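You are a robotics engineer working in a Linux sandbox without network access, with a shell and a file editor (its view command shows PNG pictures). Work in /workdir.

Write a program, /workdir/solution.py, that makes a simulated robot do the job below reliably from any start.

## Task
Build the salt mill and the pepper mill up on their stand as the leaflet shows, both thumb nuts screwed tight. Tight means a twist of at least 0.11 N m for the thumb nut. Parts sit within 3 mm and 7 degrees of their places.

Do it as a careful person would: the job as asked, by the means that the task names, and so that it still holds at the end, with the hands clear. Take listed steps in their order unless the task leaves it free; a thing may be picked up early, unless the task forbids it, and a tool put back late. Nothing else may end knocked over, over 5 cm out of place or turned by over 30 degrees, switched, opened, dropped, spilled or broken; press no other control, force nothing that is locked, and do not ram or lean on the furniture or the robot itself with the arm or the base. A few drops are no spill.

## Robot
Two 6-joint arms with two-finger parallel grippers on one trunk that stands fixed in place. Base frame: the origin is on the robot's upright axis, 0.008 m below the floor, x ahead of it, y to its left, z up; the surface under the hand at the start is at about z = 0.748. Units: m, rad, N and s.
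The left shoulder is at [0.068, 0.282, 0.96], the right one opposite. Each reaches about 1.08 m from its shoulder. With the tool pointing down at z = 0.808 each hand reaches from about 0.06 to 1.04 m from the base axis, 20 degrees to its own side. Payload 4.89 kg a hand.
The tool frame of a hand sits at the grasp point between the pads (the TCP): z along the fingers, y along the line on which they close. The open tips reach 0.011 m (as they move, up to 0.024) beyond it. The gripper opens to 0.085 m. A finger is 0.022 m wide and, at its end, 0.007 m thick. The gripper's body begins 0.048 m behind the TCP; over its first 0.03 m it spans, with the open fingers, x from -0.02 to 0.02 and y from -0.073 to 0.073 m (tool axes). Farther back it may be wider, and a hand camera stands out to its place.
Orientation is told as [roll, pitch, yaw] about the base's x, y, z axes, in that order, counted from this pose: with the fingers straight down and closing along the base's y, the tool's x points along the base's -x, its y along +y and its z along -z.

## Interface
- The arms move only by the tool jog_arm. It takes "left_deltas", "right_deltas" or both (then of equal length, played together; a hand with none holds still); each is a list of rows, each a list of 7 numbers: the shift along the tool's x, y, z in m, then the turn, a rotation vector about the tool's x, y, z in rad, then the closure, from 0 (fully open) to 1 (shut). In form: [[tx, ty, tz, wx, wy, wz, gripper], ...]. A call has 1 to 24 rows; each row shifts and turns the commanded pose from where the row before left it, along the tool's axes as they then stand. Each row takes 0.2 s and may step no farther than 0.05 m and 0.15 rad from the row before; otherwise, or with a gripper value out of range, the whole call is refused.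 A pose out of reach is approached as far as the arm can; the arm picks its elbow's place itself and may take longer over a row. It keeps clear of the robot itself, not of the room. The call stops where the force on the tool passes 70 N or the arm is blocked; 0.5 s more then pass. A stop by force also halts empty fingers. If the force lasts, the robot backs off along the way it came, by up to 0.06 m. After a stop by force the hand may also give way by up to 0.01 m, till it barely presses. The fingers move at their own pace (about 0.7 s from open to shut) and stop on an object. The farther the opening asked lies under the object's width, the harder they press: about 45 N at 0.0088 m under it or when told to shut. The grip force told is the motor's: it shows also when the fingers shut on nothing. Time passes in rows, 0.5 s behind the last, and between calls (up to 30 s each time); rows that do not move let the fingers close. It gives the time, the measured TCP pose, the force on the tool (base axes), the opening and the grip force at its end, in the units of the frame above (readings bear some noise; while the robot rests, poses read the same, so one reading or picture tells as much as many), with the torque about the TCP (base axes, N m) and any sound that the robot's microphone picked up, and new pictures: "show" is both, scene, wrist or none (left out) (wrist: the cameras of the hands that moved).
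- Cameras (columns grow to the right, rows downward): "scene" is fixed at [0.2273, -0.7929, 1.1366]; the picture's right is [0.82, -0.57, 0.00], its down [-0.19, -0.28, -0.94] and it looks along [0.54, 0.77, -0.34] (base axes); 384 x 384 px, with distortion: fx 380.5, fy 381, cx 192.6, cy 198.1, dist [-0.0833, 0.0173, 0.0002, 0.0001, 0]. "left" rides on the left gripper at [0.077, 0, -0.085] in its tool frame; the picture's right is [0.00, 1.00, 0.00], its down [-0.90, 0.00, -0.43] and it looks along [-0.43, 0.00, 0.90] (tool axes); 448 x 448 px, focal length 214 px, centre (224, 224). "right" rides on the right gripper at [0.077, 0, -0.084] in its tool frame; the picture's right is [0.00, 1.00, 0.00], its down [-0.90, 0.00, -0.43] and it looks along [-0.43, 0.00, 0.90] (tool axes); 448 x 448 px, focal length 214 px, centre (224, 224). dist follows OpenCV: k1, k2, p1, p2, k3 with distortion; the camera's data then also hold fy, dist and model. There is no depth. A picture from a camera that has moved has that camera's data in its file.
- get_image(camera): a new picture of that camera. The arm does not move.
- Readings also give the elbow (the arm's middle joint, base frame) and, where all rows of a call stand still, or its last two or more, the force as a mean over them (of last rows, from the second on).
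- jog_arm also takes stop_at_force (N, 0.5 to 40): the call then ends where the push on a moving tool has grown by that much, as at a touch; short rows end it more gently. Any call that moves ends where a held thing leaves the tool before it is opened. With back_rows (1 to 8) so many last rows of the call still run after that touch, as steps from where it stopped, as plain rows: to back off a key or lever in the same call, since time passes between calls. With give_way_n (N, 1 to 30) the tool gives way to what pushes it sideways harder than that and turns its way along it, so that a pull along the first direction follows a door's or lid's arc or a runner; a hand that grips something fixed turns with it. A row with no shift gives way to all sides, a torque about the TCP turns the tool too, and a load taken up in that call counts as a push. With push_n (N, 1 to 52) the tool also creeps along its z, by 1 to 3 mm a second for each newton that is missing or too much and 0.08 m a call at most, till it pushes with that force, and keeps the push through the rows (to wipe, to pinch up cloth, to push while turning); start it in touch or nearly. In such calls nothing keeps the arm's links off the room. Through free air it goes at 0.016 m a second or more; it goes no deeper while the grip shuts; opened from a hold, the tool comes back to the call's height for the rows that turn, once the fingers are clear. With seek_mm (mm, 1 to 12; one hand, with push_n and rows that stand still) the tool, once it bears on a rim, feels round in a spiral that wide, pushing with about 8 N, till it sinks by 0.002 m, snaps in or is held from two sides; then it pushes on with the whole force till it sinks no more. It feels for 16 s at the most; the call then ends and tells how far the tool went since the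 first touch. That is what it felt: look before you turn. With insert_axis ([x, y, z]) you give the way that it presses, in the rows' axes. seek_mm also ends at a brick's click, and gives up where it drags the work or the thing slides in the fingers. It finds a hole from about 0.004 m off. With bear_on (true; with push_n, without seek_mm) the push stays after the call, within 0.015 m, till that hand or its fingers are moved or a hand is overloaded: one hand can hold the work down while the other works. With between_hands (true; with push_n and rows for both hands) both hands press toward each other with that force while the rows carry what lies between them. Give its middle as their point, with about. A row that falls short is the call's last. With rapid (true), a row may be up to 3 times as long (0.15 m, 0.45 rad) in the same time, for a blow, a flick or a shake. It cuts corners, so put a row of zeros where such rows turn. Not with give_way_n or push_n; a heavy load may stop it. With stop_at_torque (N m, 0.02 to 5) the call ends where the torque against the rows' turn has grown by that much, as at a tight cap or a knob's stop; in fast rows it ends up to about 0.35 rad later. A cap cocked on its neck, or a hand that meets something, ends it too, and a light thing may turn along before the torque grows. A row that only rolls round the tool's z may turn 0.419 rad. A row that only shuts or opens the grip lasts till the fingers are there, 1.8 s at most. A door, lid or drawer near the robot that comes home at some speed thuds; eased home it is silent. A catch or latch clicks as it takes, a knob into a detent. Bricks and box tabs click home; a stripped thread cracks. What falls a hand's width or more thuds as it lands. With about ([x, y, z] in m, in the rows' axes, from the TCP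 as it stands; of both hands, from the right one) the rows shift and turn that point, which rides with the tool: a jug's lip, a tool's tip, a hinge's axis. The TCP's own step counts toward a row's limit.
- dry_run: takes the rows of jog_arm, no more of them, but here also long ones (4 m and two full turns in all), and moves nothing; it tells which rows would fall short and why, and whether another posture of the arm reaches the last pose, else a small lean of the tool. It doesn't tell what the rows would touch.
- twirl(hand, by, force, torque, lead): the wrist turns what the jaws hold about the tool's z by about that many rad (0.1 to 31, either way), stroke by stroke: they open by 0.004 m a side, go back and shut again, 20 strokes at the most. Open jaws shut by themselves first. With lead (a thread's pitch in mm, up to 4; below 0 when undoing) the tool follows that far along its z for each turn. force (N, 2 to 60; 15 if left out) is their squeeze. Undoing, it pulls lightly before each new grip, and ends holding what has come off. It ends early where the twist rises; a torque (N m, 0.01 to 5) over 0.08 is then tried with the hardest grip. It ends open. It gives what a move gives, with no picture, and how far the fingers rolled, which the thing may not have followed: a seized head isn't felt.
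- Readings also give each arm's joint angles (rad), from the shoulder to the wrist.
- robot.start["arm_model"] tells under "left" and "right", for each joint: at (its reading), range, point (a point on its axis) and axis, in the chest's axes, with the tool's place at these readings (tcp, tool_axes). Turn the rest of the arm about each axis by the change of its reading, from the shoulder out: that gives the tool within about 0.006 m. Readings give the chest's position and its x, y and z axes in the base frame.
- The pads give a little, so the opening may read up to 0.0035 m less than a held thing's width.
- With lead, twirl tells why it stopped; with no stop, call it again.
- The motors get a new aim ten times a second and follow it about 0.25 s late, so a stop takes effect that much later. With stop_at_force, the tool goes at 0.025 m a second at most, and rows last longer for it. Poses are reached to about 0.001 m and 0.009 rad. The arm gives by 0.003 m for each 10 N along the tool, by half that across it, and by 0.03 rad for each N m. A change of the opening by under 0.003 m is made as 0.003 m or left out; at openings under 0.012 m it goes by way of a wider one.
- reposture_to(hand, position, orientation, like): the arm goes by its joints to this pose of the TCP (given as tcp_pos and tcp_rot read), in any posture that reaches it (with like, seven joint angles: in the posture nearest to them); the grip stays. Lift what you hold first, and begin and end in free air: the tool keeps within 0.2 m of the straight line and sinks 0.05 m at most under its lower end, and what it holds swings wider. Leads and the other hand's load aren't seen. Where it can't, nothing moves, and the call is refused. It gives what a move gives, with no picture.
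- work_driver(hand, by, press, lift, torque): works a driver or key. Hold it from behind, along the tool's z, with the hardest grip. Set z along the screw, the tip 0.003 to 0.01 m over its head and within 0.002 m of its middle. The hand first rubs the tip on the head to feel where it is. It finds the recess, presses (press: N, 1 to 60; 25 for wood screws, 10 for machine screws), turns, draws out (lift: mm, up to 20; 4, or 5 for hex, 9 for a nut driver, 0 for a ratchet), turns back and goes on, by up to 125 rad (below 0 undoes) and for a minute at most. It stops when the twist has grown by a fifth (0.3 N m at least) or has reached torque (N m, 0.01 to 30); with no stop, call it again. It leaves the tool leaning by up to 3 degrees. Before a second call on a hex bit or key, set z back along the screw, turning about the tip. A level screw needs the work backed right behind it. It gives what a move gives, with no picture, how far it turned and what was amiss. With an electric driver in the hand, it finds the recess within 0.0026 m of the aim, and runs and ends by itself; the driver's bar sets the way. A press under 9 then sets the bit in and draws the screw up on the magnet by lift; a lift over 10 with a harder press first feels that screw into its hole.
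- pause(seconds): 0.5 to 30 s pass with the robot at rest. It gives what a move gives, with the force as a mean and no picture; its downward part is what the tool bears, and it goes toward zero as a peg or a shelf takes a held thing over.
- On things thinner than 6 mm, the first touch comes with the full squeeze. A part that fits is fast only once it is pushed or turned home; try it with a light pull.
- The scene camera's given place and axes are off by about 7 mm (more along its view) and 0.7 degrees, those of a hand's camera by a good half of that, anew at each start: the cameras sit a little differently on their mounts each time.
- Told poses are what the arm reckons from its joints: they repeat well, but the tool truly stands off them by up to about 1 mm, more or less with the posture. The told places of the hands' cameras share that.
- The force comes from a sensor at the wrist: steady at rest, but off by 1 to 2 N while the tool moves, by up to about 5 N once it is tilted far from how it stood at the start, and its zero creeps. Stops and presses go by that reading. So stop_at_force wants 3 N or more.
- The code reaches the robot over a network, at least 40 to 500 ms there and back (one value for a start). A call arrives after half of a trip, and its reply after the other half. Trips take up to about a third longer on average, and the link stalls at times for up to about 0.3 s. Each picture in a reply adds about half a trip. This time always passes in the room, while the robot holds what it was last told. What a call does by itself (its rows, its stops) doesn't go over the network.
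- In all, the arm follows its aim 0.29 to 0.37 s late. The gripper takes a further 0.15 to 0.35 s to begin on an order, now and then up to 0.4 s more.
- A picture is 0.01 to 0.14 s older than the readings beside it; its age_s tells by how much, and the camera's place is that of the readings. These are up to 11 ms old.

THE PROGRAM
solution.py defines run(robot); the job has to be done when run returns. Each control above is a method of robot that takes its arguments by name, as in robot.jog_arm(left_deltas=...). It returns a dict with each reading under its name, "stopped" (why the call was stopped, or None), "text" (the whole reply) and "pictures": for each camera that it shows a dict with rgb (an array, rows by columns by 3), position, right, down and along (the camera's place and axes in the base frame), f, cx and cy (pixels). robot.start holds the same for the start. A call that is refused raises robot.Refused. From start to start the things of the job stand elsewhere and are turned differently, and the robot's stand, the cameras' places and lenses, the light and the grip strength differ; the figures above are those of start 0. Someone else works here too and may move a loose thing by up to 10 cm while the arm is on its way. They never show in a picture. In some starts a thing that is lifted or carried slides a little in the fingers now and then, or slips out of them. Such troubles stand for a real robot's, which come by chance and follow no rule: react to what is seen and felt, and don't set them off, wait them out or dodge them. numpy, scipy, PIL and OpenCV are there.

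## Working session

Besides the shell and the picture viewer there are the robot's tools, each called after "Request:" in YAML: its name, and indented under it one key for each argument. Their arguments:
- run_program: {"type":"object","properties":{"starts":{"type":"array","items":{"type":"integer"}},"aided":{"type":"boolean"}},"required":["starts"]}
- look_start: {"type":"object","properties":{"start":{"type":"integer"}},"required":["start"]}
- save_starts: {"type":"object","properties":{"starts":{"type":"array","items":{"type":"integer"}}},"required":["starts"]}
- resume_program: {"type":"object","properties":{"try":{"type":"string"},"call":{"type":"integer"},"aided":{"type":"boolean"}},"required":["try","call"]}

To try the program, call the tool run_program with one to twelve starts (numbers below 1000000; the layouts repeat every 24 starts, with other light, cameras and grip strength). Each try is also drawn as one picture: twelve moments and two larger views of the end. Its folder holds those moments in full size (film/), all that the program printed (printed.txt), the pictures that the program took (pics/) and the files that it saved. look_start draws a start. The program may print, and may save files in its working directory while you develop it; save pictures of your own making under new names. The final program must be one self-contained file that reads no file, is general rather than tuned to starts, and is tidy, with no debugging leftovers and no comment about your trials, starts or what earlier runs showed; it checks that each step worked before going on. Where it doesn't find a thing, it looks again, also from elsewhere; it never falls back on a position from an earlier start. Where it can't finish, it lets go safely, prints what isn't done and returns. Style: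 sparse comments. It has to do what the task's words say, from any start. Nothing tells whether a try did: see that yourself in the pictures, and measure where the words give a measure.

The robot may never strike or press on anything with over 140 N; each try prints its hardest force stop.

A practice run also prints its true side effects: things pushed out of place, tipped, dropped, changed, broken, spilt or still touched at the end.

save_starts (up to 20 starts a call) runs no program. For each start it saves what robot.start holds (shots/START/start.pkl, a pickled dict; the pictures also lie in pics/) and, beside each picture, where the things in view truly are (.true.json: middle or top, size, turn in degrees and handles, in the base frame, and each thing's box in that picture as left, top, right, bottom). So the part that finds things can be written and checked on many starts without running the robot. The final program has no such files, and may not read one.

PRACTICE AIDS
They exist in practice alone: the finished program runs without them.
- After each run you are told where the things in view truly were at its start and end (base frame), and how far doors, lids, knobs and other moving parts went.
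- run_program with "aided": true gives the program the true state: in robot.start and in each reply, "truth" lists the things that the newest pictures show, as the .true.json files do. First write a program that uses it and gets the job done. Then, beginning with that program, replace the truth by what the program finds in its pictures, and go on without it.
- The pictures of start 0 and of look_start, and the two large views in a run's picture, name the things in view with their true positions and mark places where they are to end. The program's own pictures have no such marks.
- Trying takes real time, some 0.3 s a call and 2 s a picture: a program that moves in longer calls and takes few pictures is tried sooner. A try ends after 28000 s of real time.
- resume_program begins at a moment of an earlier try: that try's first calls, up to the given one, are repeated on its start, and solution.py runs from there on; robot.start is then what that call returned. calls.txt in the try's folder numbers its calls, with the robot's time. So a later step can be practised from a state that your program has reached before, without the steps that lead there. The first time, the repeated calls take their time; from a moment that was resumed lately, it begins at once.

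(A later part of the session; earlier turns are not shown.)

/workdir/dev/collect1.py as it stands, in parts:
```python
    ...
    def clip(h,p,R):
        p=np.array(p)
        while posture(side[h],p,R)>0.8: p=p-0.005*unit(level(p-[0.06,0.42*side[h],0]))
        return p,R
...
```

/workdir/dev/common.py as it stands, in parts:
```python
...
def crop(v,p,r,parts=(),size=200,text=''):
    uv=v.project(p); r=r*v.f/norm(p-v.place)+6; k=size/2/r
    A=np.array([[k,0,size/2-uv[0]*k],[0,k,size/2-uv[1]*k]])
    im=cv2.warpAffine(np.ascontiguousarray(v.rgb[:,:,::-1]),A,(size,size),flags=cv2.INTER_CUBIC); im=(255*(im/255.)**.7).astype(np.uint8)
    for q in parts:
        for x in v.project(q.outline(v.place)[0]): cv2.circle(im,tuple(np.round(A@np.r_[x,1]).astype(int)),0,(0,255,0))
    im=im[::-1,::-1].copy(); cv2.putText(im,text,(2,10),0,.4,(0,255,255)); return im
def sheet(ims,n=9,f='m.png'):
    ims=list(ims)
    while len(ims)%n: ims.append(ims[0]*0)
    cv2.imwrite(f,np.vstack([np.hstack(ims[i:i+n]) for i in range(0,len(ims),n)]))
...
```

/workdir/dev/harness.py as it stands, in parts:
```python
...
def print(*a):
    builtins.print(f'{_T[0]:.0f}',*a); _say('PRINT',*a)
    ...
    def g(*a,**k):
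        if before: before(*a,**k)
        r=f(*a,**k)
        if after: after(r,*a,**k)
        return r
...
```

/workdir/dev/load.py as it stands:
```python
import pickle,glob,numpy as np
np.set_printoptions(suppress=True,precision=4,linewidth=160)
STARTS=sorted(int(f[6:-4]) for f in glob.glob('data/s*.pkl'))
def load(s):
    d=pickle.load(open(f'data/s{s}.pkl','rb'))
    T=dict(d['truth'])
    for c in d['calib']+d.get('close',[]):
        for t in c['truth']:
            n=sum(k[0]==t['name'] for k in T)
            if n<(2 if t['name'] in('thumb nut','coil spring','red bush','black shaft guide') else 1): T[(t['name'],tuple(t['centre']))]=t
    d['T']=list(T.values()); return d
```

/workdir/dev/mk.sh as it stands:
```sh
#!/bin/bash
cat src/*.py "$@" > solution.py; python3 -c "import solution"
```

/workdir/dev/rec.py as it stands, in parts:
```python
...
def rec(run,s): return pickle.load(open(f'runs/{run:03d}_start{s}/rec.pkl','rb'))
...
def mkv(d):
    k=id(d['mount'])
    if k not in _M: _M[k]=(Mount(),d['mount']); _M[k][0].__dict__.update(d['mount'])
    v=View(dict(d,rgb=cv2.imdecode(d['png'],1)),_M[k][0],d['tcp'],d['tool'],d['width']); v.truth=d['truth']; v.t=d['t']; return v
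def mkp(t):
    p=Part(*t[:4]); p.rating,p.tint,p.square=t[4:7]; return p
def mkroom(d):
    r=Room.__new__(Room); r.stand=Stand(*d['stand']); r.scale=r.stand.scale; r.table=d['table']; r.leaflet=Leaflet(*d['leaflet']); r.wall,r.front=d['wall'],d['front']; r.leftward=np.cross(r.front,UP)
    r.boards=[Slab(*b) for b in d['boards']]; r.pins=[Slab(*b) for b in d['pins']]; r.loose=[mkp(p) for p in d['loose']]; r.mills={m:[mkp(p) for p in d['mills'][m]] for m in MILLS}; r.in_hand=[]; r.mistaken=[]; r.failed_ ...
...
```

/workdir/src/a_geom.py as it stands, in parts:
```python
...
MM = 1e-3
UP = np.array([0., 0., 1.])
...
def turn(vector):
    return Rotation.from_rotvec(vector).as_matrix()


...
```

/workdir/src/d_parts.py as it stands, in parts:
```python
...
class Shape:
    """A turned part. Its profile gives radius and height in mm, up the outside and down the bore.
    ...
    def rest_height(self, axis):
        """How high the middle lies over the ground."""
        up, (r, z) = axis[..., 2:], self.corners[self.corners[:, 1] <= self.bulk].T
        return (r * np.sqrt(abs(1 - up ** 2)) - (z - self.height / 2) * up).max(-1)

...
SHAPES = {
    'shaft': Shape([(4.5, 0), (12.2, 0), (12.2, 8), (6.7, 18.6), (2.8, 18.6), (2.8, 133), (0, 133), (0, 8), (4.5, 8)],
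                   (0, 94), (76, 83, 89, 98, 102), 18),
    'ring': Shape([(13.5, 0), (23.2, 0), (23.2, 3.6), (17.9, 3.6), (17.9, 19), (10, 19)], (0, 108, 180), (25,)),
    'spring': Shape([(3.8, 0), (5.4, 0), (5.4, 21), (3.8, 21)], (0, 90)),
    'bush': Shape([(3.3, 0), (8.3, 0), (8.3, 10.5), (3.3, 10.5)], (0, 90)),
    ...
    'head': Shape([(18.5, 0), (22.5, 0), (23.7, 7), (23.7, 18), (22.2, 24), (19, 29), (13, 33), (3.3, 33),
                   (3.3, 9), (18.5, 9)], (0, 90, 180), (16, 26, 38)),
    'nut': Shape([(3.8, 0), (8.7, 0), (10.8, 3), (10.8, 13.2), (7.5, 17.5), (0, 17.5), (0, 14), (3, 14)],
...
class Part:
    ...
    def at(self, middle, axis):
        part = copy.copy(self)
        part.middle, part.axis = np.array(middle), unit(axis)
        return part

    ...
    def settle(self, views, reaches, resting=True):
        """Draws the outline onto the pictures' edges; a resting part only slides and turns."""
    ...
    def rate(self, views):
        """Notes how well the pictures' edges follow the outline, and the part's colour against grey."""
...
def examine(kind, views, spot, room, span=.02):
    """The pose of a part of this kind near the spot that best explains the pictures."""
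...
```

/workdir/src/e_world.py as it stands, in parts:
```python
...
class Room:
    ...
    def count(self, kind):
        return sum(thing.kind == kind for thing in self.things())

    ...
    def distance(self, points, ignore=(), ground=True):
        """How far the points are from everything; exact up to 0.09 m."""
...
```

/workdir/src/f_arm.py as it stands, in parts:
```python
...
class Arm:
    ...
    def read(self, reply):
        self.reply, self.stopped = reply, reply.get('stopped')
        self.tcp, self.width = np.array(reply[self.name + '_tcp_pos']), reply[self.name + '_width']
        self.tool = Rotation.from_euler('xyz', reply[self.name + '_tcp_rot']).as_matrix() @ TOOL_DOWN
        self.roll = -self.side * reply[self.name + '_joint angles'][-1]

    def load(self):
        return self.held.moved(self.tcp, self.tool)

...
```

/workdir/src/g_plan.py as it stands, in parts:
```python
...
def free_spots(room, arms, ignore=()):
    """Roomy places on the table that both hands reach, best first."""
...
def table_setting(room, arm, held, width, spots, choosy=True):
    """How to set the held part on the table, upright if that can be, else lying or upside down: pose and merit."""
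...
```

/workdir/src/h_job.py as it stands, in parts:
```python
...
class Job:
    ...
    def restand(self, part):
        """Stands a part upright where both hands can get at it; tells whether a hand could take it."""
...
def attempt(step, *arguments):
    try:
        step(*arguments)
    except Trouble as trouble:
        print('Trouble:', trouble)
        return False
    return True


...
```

```bash
cd /workdir && cat dev/harness.py | head -90; cat dev/reg.py | head -50; sed -n '/def crop/,/class TRoom/p' dev/common.py
```

```text
# ---- dev harness
import pickle,time,traceback,builtins
np.set_printoptions(suppress=True,precision=1,linewidth=200)
_LOG=[];_REC=[];_J=[None];_T=[0]
def _say(*a):
    _LOG.append(f'{_T[0]:.0f} '+' '.join(map(str,a))); open('log.txt','a').write(_LOG[-1]+'\n')
def print(*a):
    builtins.print(f'{_T[0]:.0f}',*a); _say('PRINT',*a)
def _d(p): return None if p is None else f'{p.kind}{p.middle*1e3} tilt{np.degrees(np.arccos(p.axis[2].clip(-1,1))):.0f} r{p.rating:.2f} b{p.tint[0]:.2f}'
def _pv(v):
    if not hasattr(v,'_p'): v._p=dict(png=cv2.imencode('.png',v.rgb)[1],f=v.f,cx=v.middle[0]+.5,cy=v.middle[1]+.5,position=v.told_place,right=v.told_axes[:,0],down=v.told_axes[:,1],along=v.told_axes[:,2],mount=v.mount.__dict__,tcp=v.tcp,tool=v.tool,width=v.width,truth=getattr(v,'truth',None),t=getattr(v,'t',0))
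    return v._p
def _pp(p): return None if p is None else (p.kind,p.middle.copy(),p.axis.copy(),p.scale,p.rating,p.tint,p.square)
def _room(r): return dict(stand=(r.stand.top.copy(),r.stand.yaw,r.scale),table=r.table,leaflet=(r.leaflet.top,r.leaflet.yaw),wall=r.wall,front=r.front,boards=[(b.top.copy(),b.yaw,b.half,b.scale) for b in r.boards],pins=[(b.top,b.yaw,b.half,b.scale) for b in r.pins],loose=[_pp(p) for p in r.loose],mills={m:[_pp(p) for p in r.mills[m]] for m in MILLS})
def _tr(p,views):
    T=[t for v in views[::-1] for t in (getattr(v,'truth',None) or []) if p.kind in t['name'].split() and (p.kind!='shaft' or 'burr' in t['name'])]
    if not T: return ''
    t=min(T,key=lambda t:norm(t['centre']-p.middle)); return f"| {t['name'][:5]} err{(p.middle-t['centre'])*1e3} tilt{t['tilt']}"
def _wrap(owner,name,after=None,before=None):
    f=globals()[name] if owner is None else getattr(owner,name)
    def g(*a,**k):
        if before: before(*a,**k)
        r=f(*a,**k)
        if after: after(r,*a,**k)
        return r
    if owner is None: globals()[name]=g
    else: setattr(owner,name,g)
_V=[]
def _pic(v,arm): v.truth=arm.robot.last.get('truth'); v.t=_T[0]; _V.append(v); del _V[:-8]
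_wrap(Arm,'picture',_pic)
def _ex(p,kind,views,spot,room,*a,**k):
    if not a: _REC.append(('examine',kind,[_pv(v) for v in views],spot.copy(),_room(room),_pp(p))); _say('  examine',len(views),_d(p),_tr(p,views))
_wrap(None,'examine',_ex)
def _cand(r,room,kind,views,tiles,count): _REC.append(('candidates',kind,[_pv(v) for v in views],tiles,_room(room))); _say('  cand',kind,len(views),[(tuple(int(x) for x in p.middle[:2]*1e3),round(float(p.rating),2)) for p in r])
_wrap(Room,'candidates',_cand)
_wrap(Job,'survey',lambda r,j,o:_say('survey',j.room.stand.top*1e3,round(np.degrees(j.room.stand.yaw),1),round(j.room.scale,3),len(j.room.boards),len(j.room.loose),(j.room.leaflet.top-j.room.stand.top)*1e3,round((j.room.leaflet.top-j.room.wall)@j.room.front,2)))
def _fit(j,k,m): _say('FIT',k,m,'call',j.robot.n); _REC.append(('fit',k,m,j.robot.n,_room(j.room),[a.mount.__dict__ for a in j.arms],list(j.done)))
_wrap(Job,'fit',before=_fit)
_wrap(Job,'pick',lambda r,j,p,g:_say('  gripped w',round((g.arm.width-g.width)*1e3,1)),lambda j,p,g:_say('  pick',g.arm.name,'lean',g.lean,'tilt',round(np.arccos(-g.tool[2,2].clip(-1,1)),2),'merit',round(g.merit,2),'held',g.held.middle*1e3))
_wrap(Job,'put_down',before=lambda j,a:_say('  put_down'))
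def _hold(j,a): _V.clear(); j._h=a.held
def _held(r,j,a): _REC.append(('hold',_pp(j._h),[_pv(v) for v in _V],None,_room(j.room))); _say('  hold',_d(a.load()),_tr(a.load(),_V[-1:]),f'slide{r*1e3:.1f} st{j.room.stand.agreement(_V[-1:]):.2f}')
_wrap(Job,'check_hold',_held,_hold)
_wrap(Job,'on_mill',lambda r,j,k,m:(_say('  on_mill',_d(r)),_REC.append(('on_mill',k,[_pv(v) for v in _V[-3:]],m,_room(j.room)))))
_wrap(Job,'refind_stand',lambda r,j:_say('  stand',j.room.stand.top*1e3,np.degrees(j.room.stand.yaw)))
_wrap(Job,'mount',lambda r,j,p,g,m:_say('  after',_d(j.room.home(p.kind,m).rate(_V[-1:])),_tr(j.room.home(p.kind,m),_V[-1:])))
def _low(r,a,h,*x):
    if a.stopped: _say('    touch',round(r*1e3,1),'' if not a.held else (a.load().foot-min((_J[0].room.home(a.held.kind,m).foot for m in MILLS),key=lambda f:norm(level(f-a.load().foot))))*1e3)
_wrap(Arm,'lower',_low)
_wrap(Job,'insert',lambda r,j,a,m,*x:_say('  seated',(a.load().foot-j.room.home(a.held.kind,m).foot)*1e3,a.reply[a.name+'_wrist_force']))
_wrap(Job,'__init__',lambda r,j,rb:_J.__setitem__(0,j))
class _R:
    def __init__(s,r): s.r=r; s.start=r.start; s.Refused=r.Refused; s.n=0; s.t0=time.time(); s.cpu=time.process_time()
    def __getattr__(s,n):
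        def f(**k):
            s.cpu=time.process_time()
            if time.time()-s.t0>_LIMIT: raise TimeoutError('wall')
            s.n+=1; r=s.last=getattr(s.r,n)(**k); _T[0]=r.get('time',_T[0])
            if n=='twirl': _say('  twirl',r.get('fingers rolled'),r['stopped'],r[k['hand']+'_tcp_pos'])
            elif r.get('stopped') and 'as was asked' not in r['stopped']: _say('  STOP',s.n,r['stopped'])
            return r
        return f
_run=run; _LIMIT=4200
def _watch(r):
    import os,sys,threading
    while True:
        threading.Event().wait(5)
        if time.process_time()-r.cpu>150 or time.time()-r.t0>_LIMIT+400:
            for f in sys._current_frames().values(): _say('WATCHDOG',''.join(traceback.format_stack(f))[-900:])
            os._exit(1)
def run(robot):
    r=_R(robot)
    import threading; threading.Thread(target=_watch,args=(r,),daemon=True).start()
    try: _run(r)
    except Exception: print(traceback.format_exc()[-900:])
    _say('cpu',round(time.process_time()))
    pickle.dump(_REC,open('rec.pkl','wb'))
# regression of examine / survey candidates against recorded results: reg.py run part kinds
exec(open('dev/rec.py').read())
def d(p): return (tuple(int(x) for x in p.middle*1e3),int(np.degrees(np.arccos(p.axis[2].clip(-1,1)))),round(float(p.rating),2))
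run=int(sys.argv[1]); kinds=sys.argv[3:] or ORDER
for s in starts(run)[int(sys.argv[2])::2]:
    R=rec(run,s); n=0; first=set()
    for r in R:
        if r[0]=='examine' and r[1] in kinds:
            old=mkp(r[5]); new=examine(r[1],[mkv(x) for x in r[2]],old.spot if r[1]=='shaft' else r[3],mkroom(r[4])); n+=1
            if max(old.rating,new.rating)>.45 and (norm(old.middle-new.middle)>.001 or old.axis@new.axis<.999): print(' ',s,r[1],len(r[2]),d(old),d(new))
        if r[0]=='candidates' and r[1] in ('shaft','body','head') and r[1] not in first:
            if not first: V=[mkv(x) for x in r[2]]
            first.add(r[1]); print('  c',s,r[1],[d(p)[1:] for p in mkroom(r[4]).candidates(r[1],V,r[3],5)][:4])
    print(s,n,flush=True); del R,V; _M.clear()
def crop(v,p,r,parts=(),size=200,text=''):
    uv=v.project(p); r=r*v.f/norm(p-v.place)+6; k=size/2/r
    A=np.array([[k,0,size/2-uv[0]*k],[0,k,size/2-uv[1]*k]])
    im=cv2.warpAffine(np.ascontiguousarray(v.rgb[:,:,::-1]),A,(size,size),flags=cv2.INTER_CUBIC); im=(255*(im/255.)**.7).astype(np.uint8)
    for q in parts:
        for x in v.project(q.outline(v.place)[0]): cv2.circle(im,tuple(np.round(A@np.r_[x,1]).astype(int)),0,(0,255,0))
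    im=im[::-1,::-1].copy(); cv2.putText(im,text,(2,10),0,.4,(0,255,255)); return im
def sheet(ims,n=9,f='m.png'):
    ims=list(ims)
    while len(ims)%n: ims.append(ims[0]*0)
    cv2.imwrite(f,np.vstack([np.hstack(ims[i:i+n]) for i in range(0,len(ims),n)]))
class TRoom:
```

```bash
cd /workdir && export OMP_NUM_THREADS=1 && cat > dev/h100.py <<'E'
exec(open('dev/rec.py').read())
R=rec(23,100); ims=[]
E=[r for r in R if r[0]=='examine' and r[1]=='head' and len(r[2])==4 and abs(r[5][1][0]-.563)<.01]
for r in E[:3]:
    V=[mkv(x) for x in r[2]]; p=mkp(r[5]); room=mkroom(r[4])
    print(p.middle,p.axis,p.rating,p.tint,p.rate(V).fit, room.table,[b.distance(p.middle) for b in room.boards])
    ims+=[crop(v,p.middle,.04,[p],280) for v in V]
sheet(ims,4)
E
python3 dev/h100.py
```

```text
[0.56 0.23 0.77] [-0.09 -1.   -0.  ] 0.26981487585765757 [-0.64  0.52  0.31] 0.23666300813466612 0.7460541640333507 [np.float64(0.40730594034015155), np.float64(0.06777697645899898)]
[0.57 0.23 0.77] [ 0.96  0.29 -0.  ] 0.2725467963913018 [-0.43  0.41  0.28] 0.23868462932955858 0.7460541640333507 [np.float64(0.4119503694084857), np.float64(0.06506997860907805)]
[0.57 0.23 0.77] [ 0.68 -0.73 -0.  ] 0.31035113208217596 [-0.85  0.52  0.36] 0.26665983774081076 0.7460541640333507 [np.float64(0.40832482047853635), np.float64(0.0650904949445588)]
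```

View /workdir/m.png

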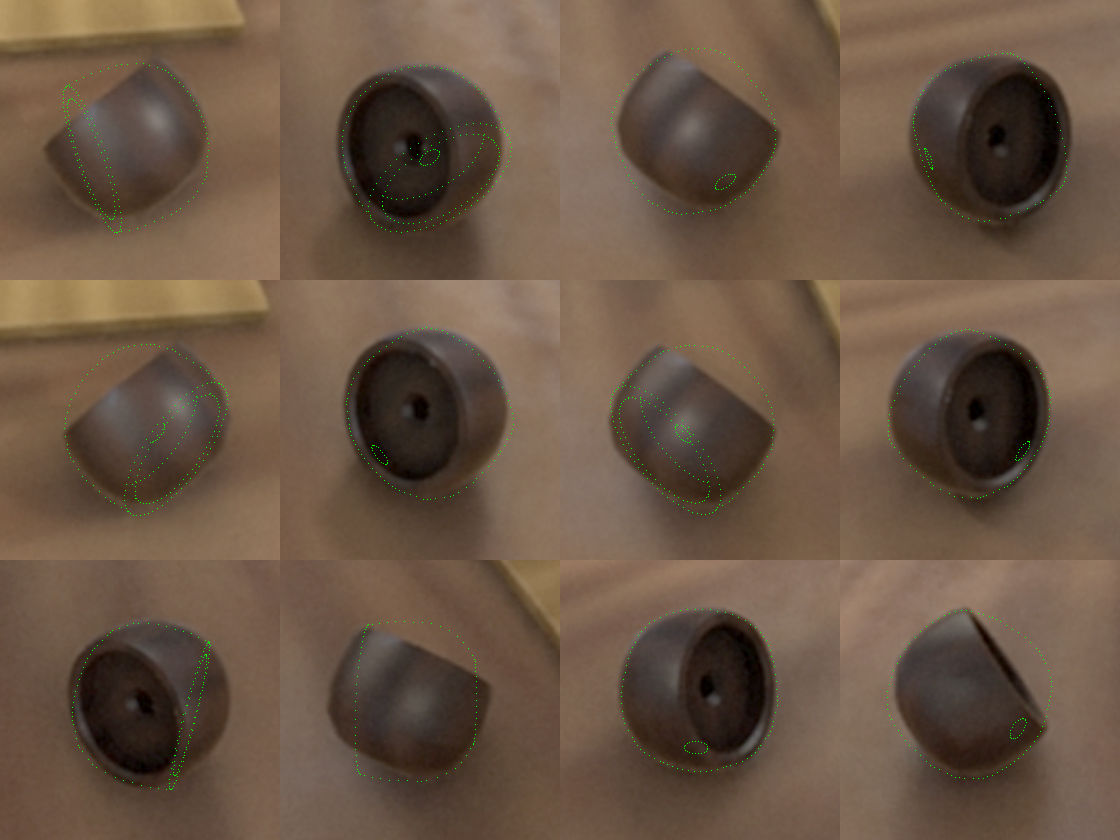

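```bash
cd /workdir && export OMP_NUM_THREADS=1 && cat > dev/h100.py <<'E'
exec(open('dev/rec.py').read())
R=rec(23,100); ims=[]
E=[r for r in R if r[0]=='examine' and r[1]=='head' and len(r[2])==4 and abs(r[5][1][0]-.563)<.01]
c=SHAPES['head'].corners/MM
SHAPES['head']=Shape(c,(0,90,105,115,125,135,145,180),(16,26,38))
for r in E[:3]:
    V=[mkv(x) for x in r[2]]; room=mkroom(r[4])
    p=examine('head',V,r[3],room)
    print(p.middle,np.degrees(np.arccos(p.axis[2])),p.rating)
    p.settle(V,(3,2,2,2),False).rate(V)
    print('   ',(p.middle[2]-room.table)*1e3,p.shape.rest_height(p.axis)*p.scale*1e3,np.degrees(np.arccos(p.axis[2])),p.rating)
    ims+=[crop(v,p.middle,.04,[p],280) for v in V]
sheet(ims,4)
E
python3 dev/h100.py
```

```text
[0.56 0.23 0.77] 114.95304970221021 0.6197472032426603
    24.041269469966654 23.402033635730984 120.41740211400283 0.6922073775532569
[0.56 0.23 0.77] 114.9377202265751 0.6025584069268536
    24.28546713627522 23.35193345349229 120.99319565206693 0.740119096076303
[0.56 0.23 0.77] 114.98993982697934 0.6146258746000021
    24.361961497791462 23.73129607821637 115.53758477023013 0.6326940144553524
```

View /workdir/m.png

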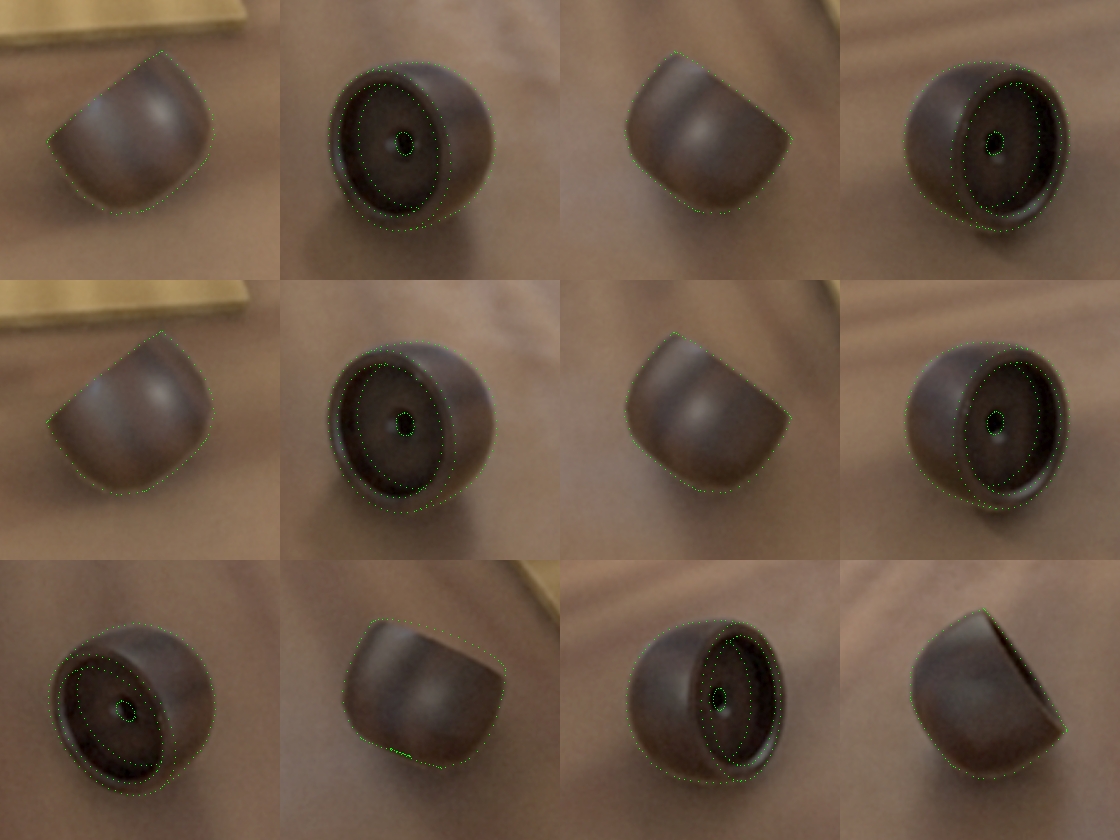

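```bash
cd /workdir && export OMP_NUM_THREADS=1 && sed -i 's/(3.3, 9), (18.5, 9)\], (0, 90, 180), (16, 26, 38))/(3.3, 9), (18.5, 9)], (0, 90, 121, 180), (16, 26, 38))/' src/d_parts.py && grep -n "121" src/d_parts.py && cat > dev/h100.py <<'E'
exec(open('dev/rec.py').read())
R=rec(23,100); ims=[]
E=[r for r in R if r[0]=='examine' and r[1]=='head']
for r in E:
    V=[mkv(x) for x in r[2]]; room=mkroom(r[4]); o=mkp(r[5])
    p=examine('head',V,r[3],room)
    print(len(V),(o.middle*1e3).round(),round(np.degrees(np.arccos(o.axis[2].clip(-1,1)))),round(o.rating,2),'->',(p.middle*1e3).round(),round(np.degrees(np.arccos(p.axis[2].clip(-1,1)))),round(p.rating,2))
E
python3 dev/h100.py
```

```text
104:                   (3.3, 9), (18.5, 9)], (0, 90, 121, 180), (16, 26, 38)),
2 [ 795. -260.  772.] 26 0.79 -> [ 795. -260.  772.] 26 0.79
3 [ 795. -260.  772.] 27 0.84 -> [ 795. -260.  772.] 27 0.84
2 [523. 206. 763.] 0 0.97 -> [523. 206. 763.] 0 0.97
3 [522. 206. 763.] 0 0.95 -> [522. 206. 763.] 0 0.95
2 [822. 309. 769.] 22 0.7 -> [822. 309. 769.] 22 0.7
3 [821. 309. 770.] 20 0.73 -> [821. 309. 770.] 20 0.73
4 [821. 309. 770.] 21 0.77 -> [821. 309. 770.] 21 0.77
2 [562. 232. 770.] 90 0.45 -> [561. 228. 769.] 121 0.59
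3 [563. 231. 770.] 90 0.34 -> [561. 229. 769.] 121 0.65
4 [562. 226. 770.] 90 0.27 -> [560. 228. 769.] 121 0.63
2 [564. 231. 770.] 90 0.44 -> [561. 228. 769.] 121 0.67
3 [562. 231. 770.] 90 0.34 -> [561. 228. 769.] 121 0.68
4 [567. 231. 770.] 90 0.27 -> [561. 228. 769.] 121 0.65
2 [558. 224. 763.] 0 0.41 -> [560. 228. 769.] 121 0.71
3 [563. 225. 770.] 90 0.38 -> [560. 228. 769.] 121 0.67
4 [565. 227. 770.] 90 0.31 -> [560. 229. 769.] 121 0.71
2 [ 743. -200.  760.] 66 0.7 -> [ 734. -199.  770.] 140 0.32
3 [ 742. -213.  791.] 70 0.34 -> [ 739. -199.  762.] 123 0.26
4 [ 721. -223.  776.] 71 0.1 -> [ 745. -191.  760.] 110 0.22
2 [ 684. -205.  788.] 60 0.48 -> [ 705. -184.  769.] 121 0.24
3 [ 695. -220.  782.] 80 0.18 -> [ 695. -220.  782.] 80 0.18
2 [654.  92. 769.] 54 0.28 -> [678. 122. 775.] 112 0.2
3 [661.  90. 763.] 0 0.09 -> [653.  97. 760.] 124 0.22
2 [563. 226. 770.] 90 0.4 -> [560. 229. 769.] 121 0.7
3 [560. 224. 763.] 0 0.36 -> [560. 228. 769.] 121 0.7
4 [560. 224. 763.] 0 0.31 -> [560. 228. 769.] 121 0.65
2 [621. 119. 780.] 92 0.35 -> [621. 119. 780.] 92 0.35
3 [645. 103. 754.] 37 -0.0 -> [645. 103. 754.] 37 -0.0
2 [561. 223. 763.] 0 0.45 -> [560. 228. 769.] 121 0.71
3 [566. 229. 770.] 90 0.34 -> [560. 228. 769.] 121 0.67
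4 [565. 231. 770.] 90 0.42 -> [560. 228. 769.] 121 0.68
2 [532. 207. 763.] 180 0.8 -> [532. 207. 763.] 180 0.8
3 [532. 207. 763.] 180 0.82 -> [532. 207. 763.] 180 0.82
2 [526. 206. 770.] 90 0.84 -> [526. 206. 770.] 90 0.84
3 [526. 206. 770.] 90 0.85 -> [526. 206. 770.] 90 0.85
2 [524. 206. 763.] 0 1.0 -> [524. 206. 763.] 0 1.0
3 [524. 206. 763.] 0 1.03 -> [524. 206. 763.] 0 1.03
```

```bash
cd /workdir && cat runs/023_start97/printed.txt; awk '/FIT bush/{f=1} /FIT body/{f=0} f' runs/023_start97/log.txt | cut -c1-200 | head -90; cat runs/023_start104/printed.txt; awk '/FIT body/{f=1} /FIT guide/{f=0} f' runs/023_start104/log.txt | cut -c1-200 | head -100
```

```text
534 salt bush: the fingers met something on their way to the bush
630 pepper bush: the fingers met something on their way to the bush
807 pepper body: the body is not where it was seen
1081 pepper head: the stand is not where it was
1539 Both mills are built and their nuts are tight.
515 FIT bush salt call 214
523   examine 2 bush[ 734.1 -116.2  747. ] tilt0 r1.07 b-0.26 
523   pick left lean 0.4 tilt 0.4 merit -0.05 held [ 6.1  0.  23.5]
533     touch 5.5 
534 PRINT salt bush: the fingers met something on their way to the bush
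541   examine 2 nut[ 567.7 -157.   762.6] tilt0 r0.96 b0.55 
541   examine 2 spring[ 569.5 -157.8  759.1] tilt90 r0.61 b0.49 
547   examine 3 nut[ 567.7 -156.9  762.6] tilt0 r0.93 b0.62 
547   examine 3 spring[ 567.7 -156.1  759.1] tilt90 r0.60 b0.45 
556   examine 2 bush[ 734. -116.  747.] tilt0 r1.09 b-0.21 
560   examine 3 bush[ 734.1 -116.   747. ] tilt0 r1.08 b-0.16 
560 FIT bush salt call 234
572   examine 2 bush[621.  195.8 758.9] tilt0 r1.10 b0.02 
572   pick left lean 0.4 tilt 0.4 merit 0.13 held [ 6.1  0.  23.5]
582   gripped w 0.3
585   hold bush[609.7  67.9 938.3] tilt0 r1.10 b0.02  slide0.0 st0.85
599     touch 8.4 [0.5 0.  0.4]
599   seated [0.5 0.  0.4] [-0.5, 0.2, 0.8]
603   after bush[609.3  69.4 807.2] tilt0 r0.59 b-0.07 
603 FIT bush pepper call 253
612   examine 2 bush[ 734.2 -116.2  747. ] tilt0 r1.08 b-0.17 
619   examine 3 bush[ 734.2 -116.3  747. ] tilt0 r1.08 b-0.16 
619   pick left lean 0.4 tilt 0.4 merit 0.1 held [ 6.1 -0.  23.5]
628     touch 8.6 
630 PRINT pepper bush: the fingers met something on their way to the bush
636   examine 2 nut[ 567.7 -156.9  762.6] tilt0 r0.98 b0.54 
636   examine 2 spring[ 568.7 -155.6  759.1] tilt90 r0.59 b0.55 
643   examine 3 nut[ 567.7 -156.8  762.6] tilt0 r0.95 b0.54 
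643   examine 3 spring[ 567.1 -157.   759.1] tilt90 r0.52 b0.45 
652   examine 2 bush[ 734.1 -116.3  747. ] tilt0 r1.10 b-0.19 
656   examine 3 bush[ 734.2 -116.2  747. ] tilt0 r1.09 b-0.10 
660   examine 4 bush[ 734.3 -116.2  747. ] tilt0 r1.08 b-0.10 
660 FIT bush pepper call 278
668   examine 2 bush[ 734.2 -116.3  747. ] tilt0 r1.04 b-0.22 
674   examine 3 bush[ 734.2 -116.2  747. ] tilt0 r1.07 b-0.13 
678   examine 4 bush[ 734.3 -116.1  747. ] tilt0 r1.07 b-0.15 
678   pick right lean 0.4 tilt 0.4 merit -0.21 held [ 6.1  0.  23.5]
703   gripped w 0.3
706   hold bush[604.7 -34.2 939.5] tilt0 r1.07 b-0.15  slide0.0 st0.68
720     touch 8.4 [0.  0.1 0.4]
720   seated [0.  0.1 0.4] [-0.3, 0.5, 1.0]
724   after bush[605.3 -33.8 807.2] tilt0 r0.78 b-0.16 
676 salt body: the body did not go on
867 pepper body: the body did not go on
1626 Both mills are built and their nuts are tight.
460 FIT body salt call 223
473   examine 2 body[742.4 431.4 776. ] tilt90 r0.74 b0.25 
478   examine 3 body[742.4 431.3 776. ] tilt90 r0.75 b0.06 
487   examine 4 body[742.2 431.3 776. ] tilt90 r0.76 b0.09 
487   pick left lean 1.7 tilt 0.13 merit 1.1 held [-40.6   0.   16.9]
499   gripped w -0.3
499   put_down
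509     touch 3.9 [-139.4   35.2    1.8]
512 FIT body salt call 243
518   examine 2 body[528.4 -12.1 776. ] tilt90 r0.76 b0.34 
522   examine 3 body[528.5 -12.1 776. ] tilt90 r0.76 b0.30 
522   pick left lean -0.8 tilt 0.77 merit 0.68 held [-32.7   0.   42.6]
536   gripped w -1.5
536   put_down
546     touch 4.7 [-156.   -35.9  -23.6]
548 FIT body salt call 259
556   examine 2 body[531.2 -12.9 797. ] tilt0 r0.85 b-0.01 
562   examine 3 body[531. -13. 797.] tilt0 r0.87 b0.11 
562   pick left lean 0.4 tilt 0.4 merit 1.16 held [13.2 -0.  44.1]
579   gripped w -1.5
582   hold body[ 686.    21.9 1001.3] tilt0 r0.87 b0.11  slide0.0 st0.93
594     touch 15.3 [-0.3 -0.6  7.3]
602     touch 14.6 [0.9 1.8 6.6]
608     touch 14.5 [-0.5 -0.9  6.6]
615     touch 14.7 [-1.1  0.5  6.7]
620     touch 14.8 [0.7 0.  6.8]
625     touch 14.7 [1.5 1.8 6.7]
632     touch 14.7 [-0.9 -1.1  6.7]
640     touch 14.5 [-0.9  1.2  6.5]
648     touch 14.5 [ 0.6 -1.8  6.5]
653     touch 14.4 [1.8 0.1 6.4]
659     touch 14.6 [-1.8 -0.4  6.6]
664     touch 14.3 [-2.   1.1  6.3]
670     touch 14.3 [ 2.  -1.7  6.3]
676 PRINT salt body: the body did not go on
676   put_down
683     touch 10.4 [-156.9  -35.8  -17.9]
705   stand [689.  -32.5 772.5] 272.8460144005264
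705 FIT body salt call 358
713   examine 2 body[527.9 -13.8 797. ] tilt0 r0.95 b0.29 
717   examine 3 body[528.1 -13.6 797. ] tilt0 r0.92 b0.25 
717   pick left lean 0.4 tilt 0.4 merit 1.16 held [13.2  0.  44.1]
729   gripped w -1.5
731   hold body[ 686.    22.6 1000.9] tilt0 r0.92 b0.25  slide0.0 st0.88
744     touch 10.8 [-0.  -0.3  2.8]
744   seated [-0.  -0.3  2.8] [-0.4, 1.2, 0.9]
748   after body[686.2  22.9 821.3] tilt0 r1.06 b-0.08 
748 FIT body pepper call 378
761   examine 2 body[ 882.1 -355.   797. ] tilt0 r0.95 b-0.87 
761   pick right lean 0.4 tilt 0.4 merit 1.16 held [13.2  0.  44.1]
770   gripped w -1.1
774   hold body[692.9 -86.3 999.5] tilt0 r0.95 b-0.87  slide0.0 st0.84
786     touch 12.9 [ 0.4  0.  20.9]
793     touch 11.7 [ 1.7 -0.2  3.7]
799     touch 12.2 [-0.8 -0.2  4.2]
805     touch 12.0 [-0.1  0.7  4. ]
812     touch 12.1 [ 0.2 -1.1  4.1]
816     touch 12.2 [2.6 0.2 4.2]
822     touch 13.1 [-3.3 -0.2  5.1]
830     touch 12.0 [2.4 0.8 4. ]
837     touch 12.1 [-0.7 -1.1  4.1]
842     touch 11.8 [ 1.2 -1.4  3.8]
848     touch 12.0 [-1.   0.7  4. ]
855     touch 12.1 [0.3 2.  4.1]
861     touch 11.9 [-0.  -3.   3.9]
867 PRINT pepper body: the body did not go on
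867   put_down
876     touch 7.6 [-157.1  -35.6  -20.7]
903   stand [687.9 -32.5 772.5] 272.8551334158156
903 FIT body pepper call 473
910   examine 2 body[527.1 -13.5 797. ] tilt0 r1.04 b-0.76 
914   examine 3 body[527.3 -13.5 797. ] tilt0 r1.09 b-0.67 
914   pick right lean 0.4 tilt 0.4 merit 1.16 held [13.2  0.  44.1]
925   gripped w -1.5
928   hold body[ 691.4  -88.9 1000.4] tilt0 r1.09 b-0.67  slide0.0 st0.80
944     touch 8.5 [-0.3 -0.5  0.5]
944   seated [-0.3 -0.5  0.5] [2.6, -1.5, 0.9]
947   after body[690.6 -87.9 821.3] tilt0 r0.77 b-0.67 
```

```bash
cd /workdir && export OMP_NUM_THREADS=1 && sed -n 214,226p runs/023_start97/calls.txt; ls runs/023_start97/pics | grep png | sed -n 1,200p | tr '\n' ' '; grep survey runs/023_start97/log.txt; cat > dev/b97.py <<'E'
exec(open('dev/rec.py').read())
R=rec(23,97)
for r in R:
    if r[0]=='fit' and r[1]=='bush':
        room=mkroom(r[4]); print(r[1:4],room.stand.top,room.leaflet.top,np.degrees(room.leaflet.yaw),room.wall,room.table,room.leaflet.distance(np.array([.734,-.116,.747])),[ (b.top,b.distance(np.array([.734,-.116,.747]))) for b in room.boards],[p.top for p in room.pins])
E
python3 dev/b97.py
```

```text
214 514.8 s jog_arm
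215 517.9 s jog_arm
216 518.3 s get_image
217 523.2 s jog_arm
218 523.7 s get_image
219 529.6 s jog_arm
220 530.0 s get_image
221 532.7 s jog_arm
222 534.1 s jog_arm
223 536.3 s jog_arm
224 536.8 s get_image
225 540.8 s jog_arm
226 541.3 s get_image
000_left.png 000_right.png 000_scene.png 007_left.png 010_left.png 012_left.png 015_left.png 017_left.png 020_left.png 022_left.png 026_right.png 029_right.png 031_right.png 034_right.png 036_right.png 039_right.png 041_right.png 046_left.png 048_left.png 051_left.png 055_left.png 059_right.png 062_right.png 064_right.png 068_left.png 072_left.png 074_left.png 077_left.png 079_left.png 081_left.png 084_left.png 086_left.png 090_left.png 097_left.png 107_left.png 109_left.png 112_left.png 114_left.png 120_left.png 129_left.png 131_left.png 134_left.png 136_left.png 141_left.png 150_left.png 160_left.png 162_left.png 164_left.png 166_left.png 172_left.png 180_left.png 182_left.png 184_left.png 187_left.png 204_right.png 206_right.png 208_right.png 210_right.png 219_right.png 232_left.png 234_left.png 236_left.png 242_left.png 253_left.png 255_left.png 257_left.png 261_left.png 263_left.png 266_left.png 268_left.png 270_left.png 272_left.png 274_left.png 276_left.png 278_left.png 284_left.png 292_left.png 294_left.png 297_left.png 299_left.png 306_left.png 308_left.png 310_left.png 313_left.png 315_left.png 317_left.png 319_left.png 321_left.png 323_left.png 325_left.png 327_left.png 338_right.png 347_right.png 349_right.png 353_left.png 355_left.png 360_left.png 371_left.png 373_left.png 375_left.png 377_left.png 384_right.png 386_right.png 388_right.png 390_right.png 399_right.png 411_right.png 413_right.png 415_right.png 417_right.png 422_right.png 430_right.png 432_right.png 435_left.png 438_left.png 444_left.png 453_left.png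 455_left.png 457_left.png 459_left.png 466_right.png 479_right.png 481_right.png 486_right.png 491_right.png 499_right.png 501_right.png 503_right.png 505_right.png 507_right.png 512_right.png 519_right.png 521_right.png 523_right.png 526_right.png 528_right.png 530_right.png 532_right.png 535_right.png 540_right.png 548_right.png 550_right.png 552_right.png 555_right.png 557_right.png 562_right.png 573_right.png 575_right.png 577_right.png 579_right.png 585_left.png 590_left.png 601_left.png 171 survey [607.3  17.8 762.6] 267.8 1.045 2 16 [203.2 -48.2 -21.1] 0.23
('bush', 'salt', 214) [0.61 0.02 0.76] [ 0.81 -0.03  0.74] -95.83859222177085 [1.11 0.87 0.74] 0.741527907055904 0.05723152928655083 [(array([0.67, 0.29, 0.75]), np.float64(0.2844068706681706)), (array([ 0.62, -0.24,  0.75]), np.float64(0.015127132390917758))] [array([0.75, 0.2 , 0.76]), array([0.75, 0.27, 0.76]), array([0.75, 0.34, 0.76]), array([ 0.7 , -0.3 ,  0.76]), array([ 0.71, -0.23,  0.76]), array([ 0.71, -0.16,  0.76])]
('bush', 'salt', 234) [0.61 0.02 0.76] [ 0.81 -0.03  0.74] -95.83859222177085 [1.11 0.87 0.74] 0.741527907055904 0.05723152928655083 [(array([0.67, 0.29, 0.75]), np.float64(0.2844068706681706)), (array([ 0.62, -0.24,  0.75]), np.float64(0.015127132390917758))] [array([0.75, 0.2 , 0.76]), array([0.75, 0.27, 0.76]), array([0.75, 0.34, 0.76]), array([ 0.7 , -0.3 ,  0.76]), array([ 0.71, -0.23,  0.76]), array([ 0.71, -0.16,  0.76])]
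('bush', 'pepper', 253) [0.61 0.02 0.76] [ 0.81 -0.03  0.74] -95.83859222177085 [1.11 0.87 0.74] 0.741527907055904 0.05723152928655083 [(array([0.67, 0.29, 0.75]), np.float64(0.2844068706681706)), (array([ 0.62, -0.24,  0.75]), np.float64(0.015127132390917758))] [array([0.75, 0.2 , 0.76]), array([0.75, 0.27, 0.76]), array([0.75, 0.34, 0.76]), array([ 0.7 , -0.3 ,  0.76]), array([ 0.71, -0.23,  0.76]), array([ 0.71, -0.16,  0.76])]
('bush', 'pepper', 278) [0.61 0.02 0.76] [ 0.81 -0.03  0.74] -95.83859222177085 [1.11 0.87 0.74] 0.741527907055904 0.05723152928655083 [(array([0.67, 0.29, 0.75]), np.float64(0.2844068706681706)), (array([ 0.62, -0.24,  0.75]), np.float64(0.015127132390917758))] [array([0.75, 0.2 , 0.76]), array([0.75, 0.27, 0.76]), array([0.75, 0.34, 0.76]), array([ 0.7 , -0.3 ,  0.76]), array([ 0.71, -0.23,  0.76]), array([ 0.71, -0.16,  0.76])]
```

View /workdir/runs/023_start97/film.png

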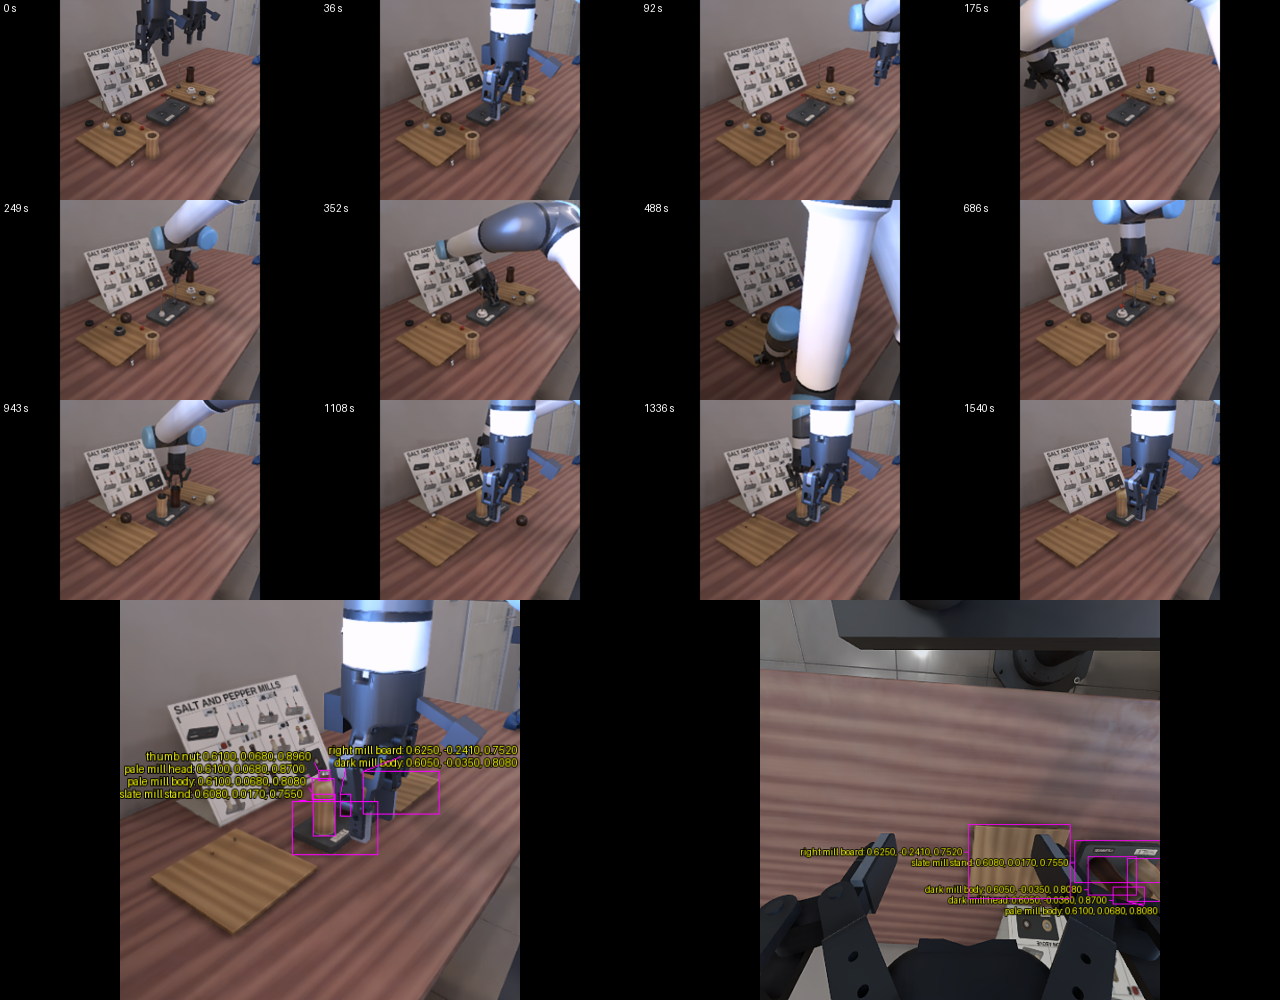

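```bash
cd /workdir && export OMP_NUM_THREADS=1 && python3 - <<'E'
p='src/h_job.py'; s=open(p).read()
a="""    except Trouble as trouble:
        print('Trouble:', trouble)"""
assert s.count(a)==1
s=s.replace(a,"""    except (Trouble, ValueError, cv2.error) as trouble:
        print('Trouble:', trouble)""")
open(p,'w').write(s)
E
cat > dev/h100b.py <<'E'
exec(open('dev/rec.py').read())
import pickle
R=rec(23,100)
r=[r for r in R if r[0]=='examine' and r[1]=='head' and len(r[2])==4 and abs(r[5][1][0]-.563)<.01][0]
V=[mkv(x) for x in r[2]]; room=mkroom(r[4]); p=examine('head',V,r[3],room)
class Rb: start=pickle.load(open('shots/0/start.pkl','rb'))
j=Job(Rb); j.room=room; room.loose=[q for q in room.loose if q.kind!='head']
def pick(part,g): print('pick',g.arm.name,g.lean,round(np.arccos(-g.tool[2,2]),2),round(g.merit,2),table_setting(room,g.arm,g.held,g.width,free_spots(room,j.arms,[part]))[1])
j.pick=pick; j.put_down=lambda a:None
for a in np.arange(0,6.2,.8):
    q=p.at(p.middle,turn(UP*a)@p.axis); room.loose.append(q); t=time.time(); print(j.restand(q),round(time.time()-t,1)); room.loose.remove(q)
E
timeout 300 python3 dev/h100b.py; dev/mk.sh dev/harness.py; rm -rf bak/src024; cp -r src bak/src024
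```

```text
pick left -1.2 0.91 0.51 -1.0
True 3.0
pick left -1.2 0.91 0.46 -1.0000000000000004
True 4.0
pick left -1.2 0.91 0.41 -1.0
True 3.0
pick right -1.2 0.91 -0.5 -1.1506558215275255
True 3.7
pick left -1.2 0.91 -0.33 -1.1506558215275167
True 2.9
pick left -1.2 0.91 0.42 -1.0000000000000004
True 4.2
pick left -1.2 0.91 0.47 -1.0
True 4.1
pick left -1.2 0.91 0.52 -1.0
True 3.9
```

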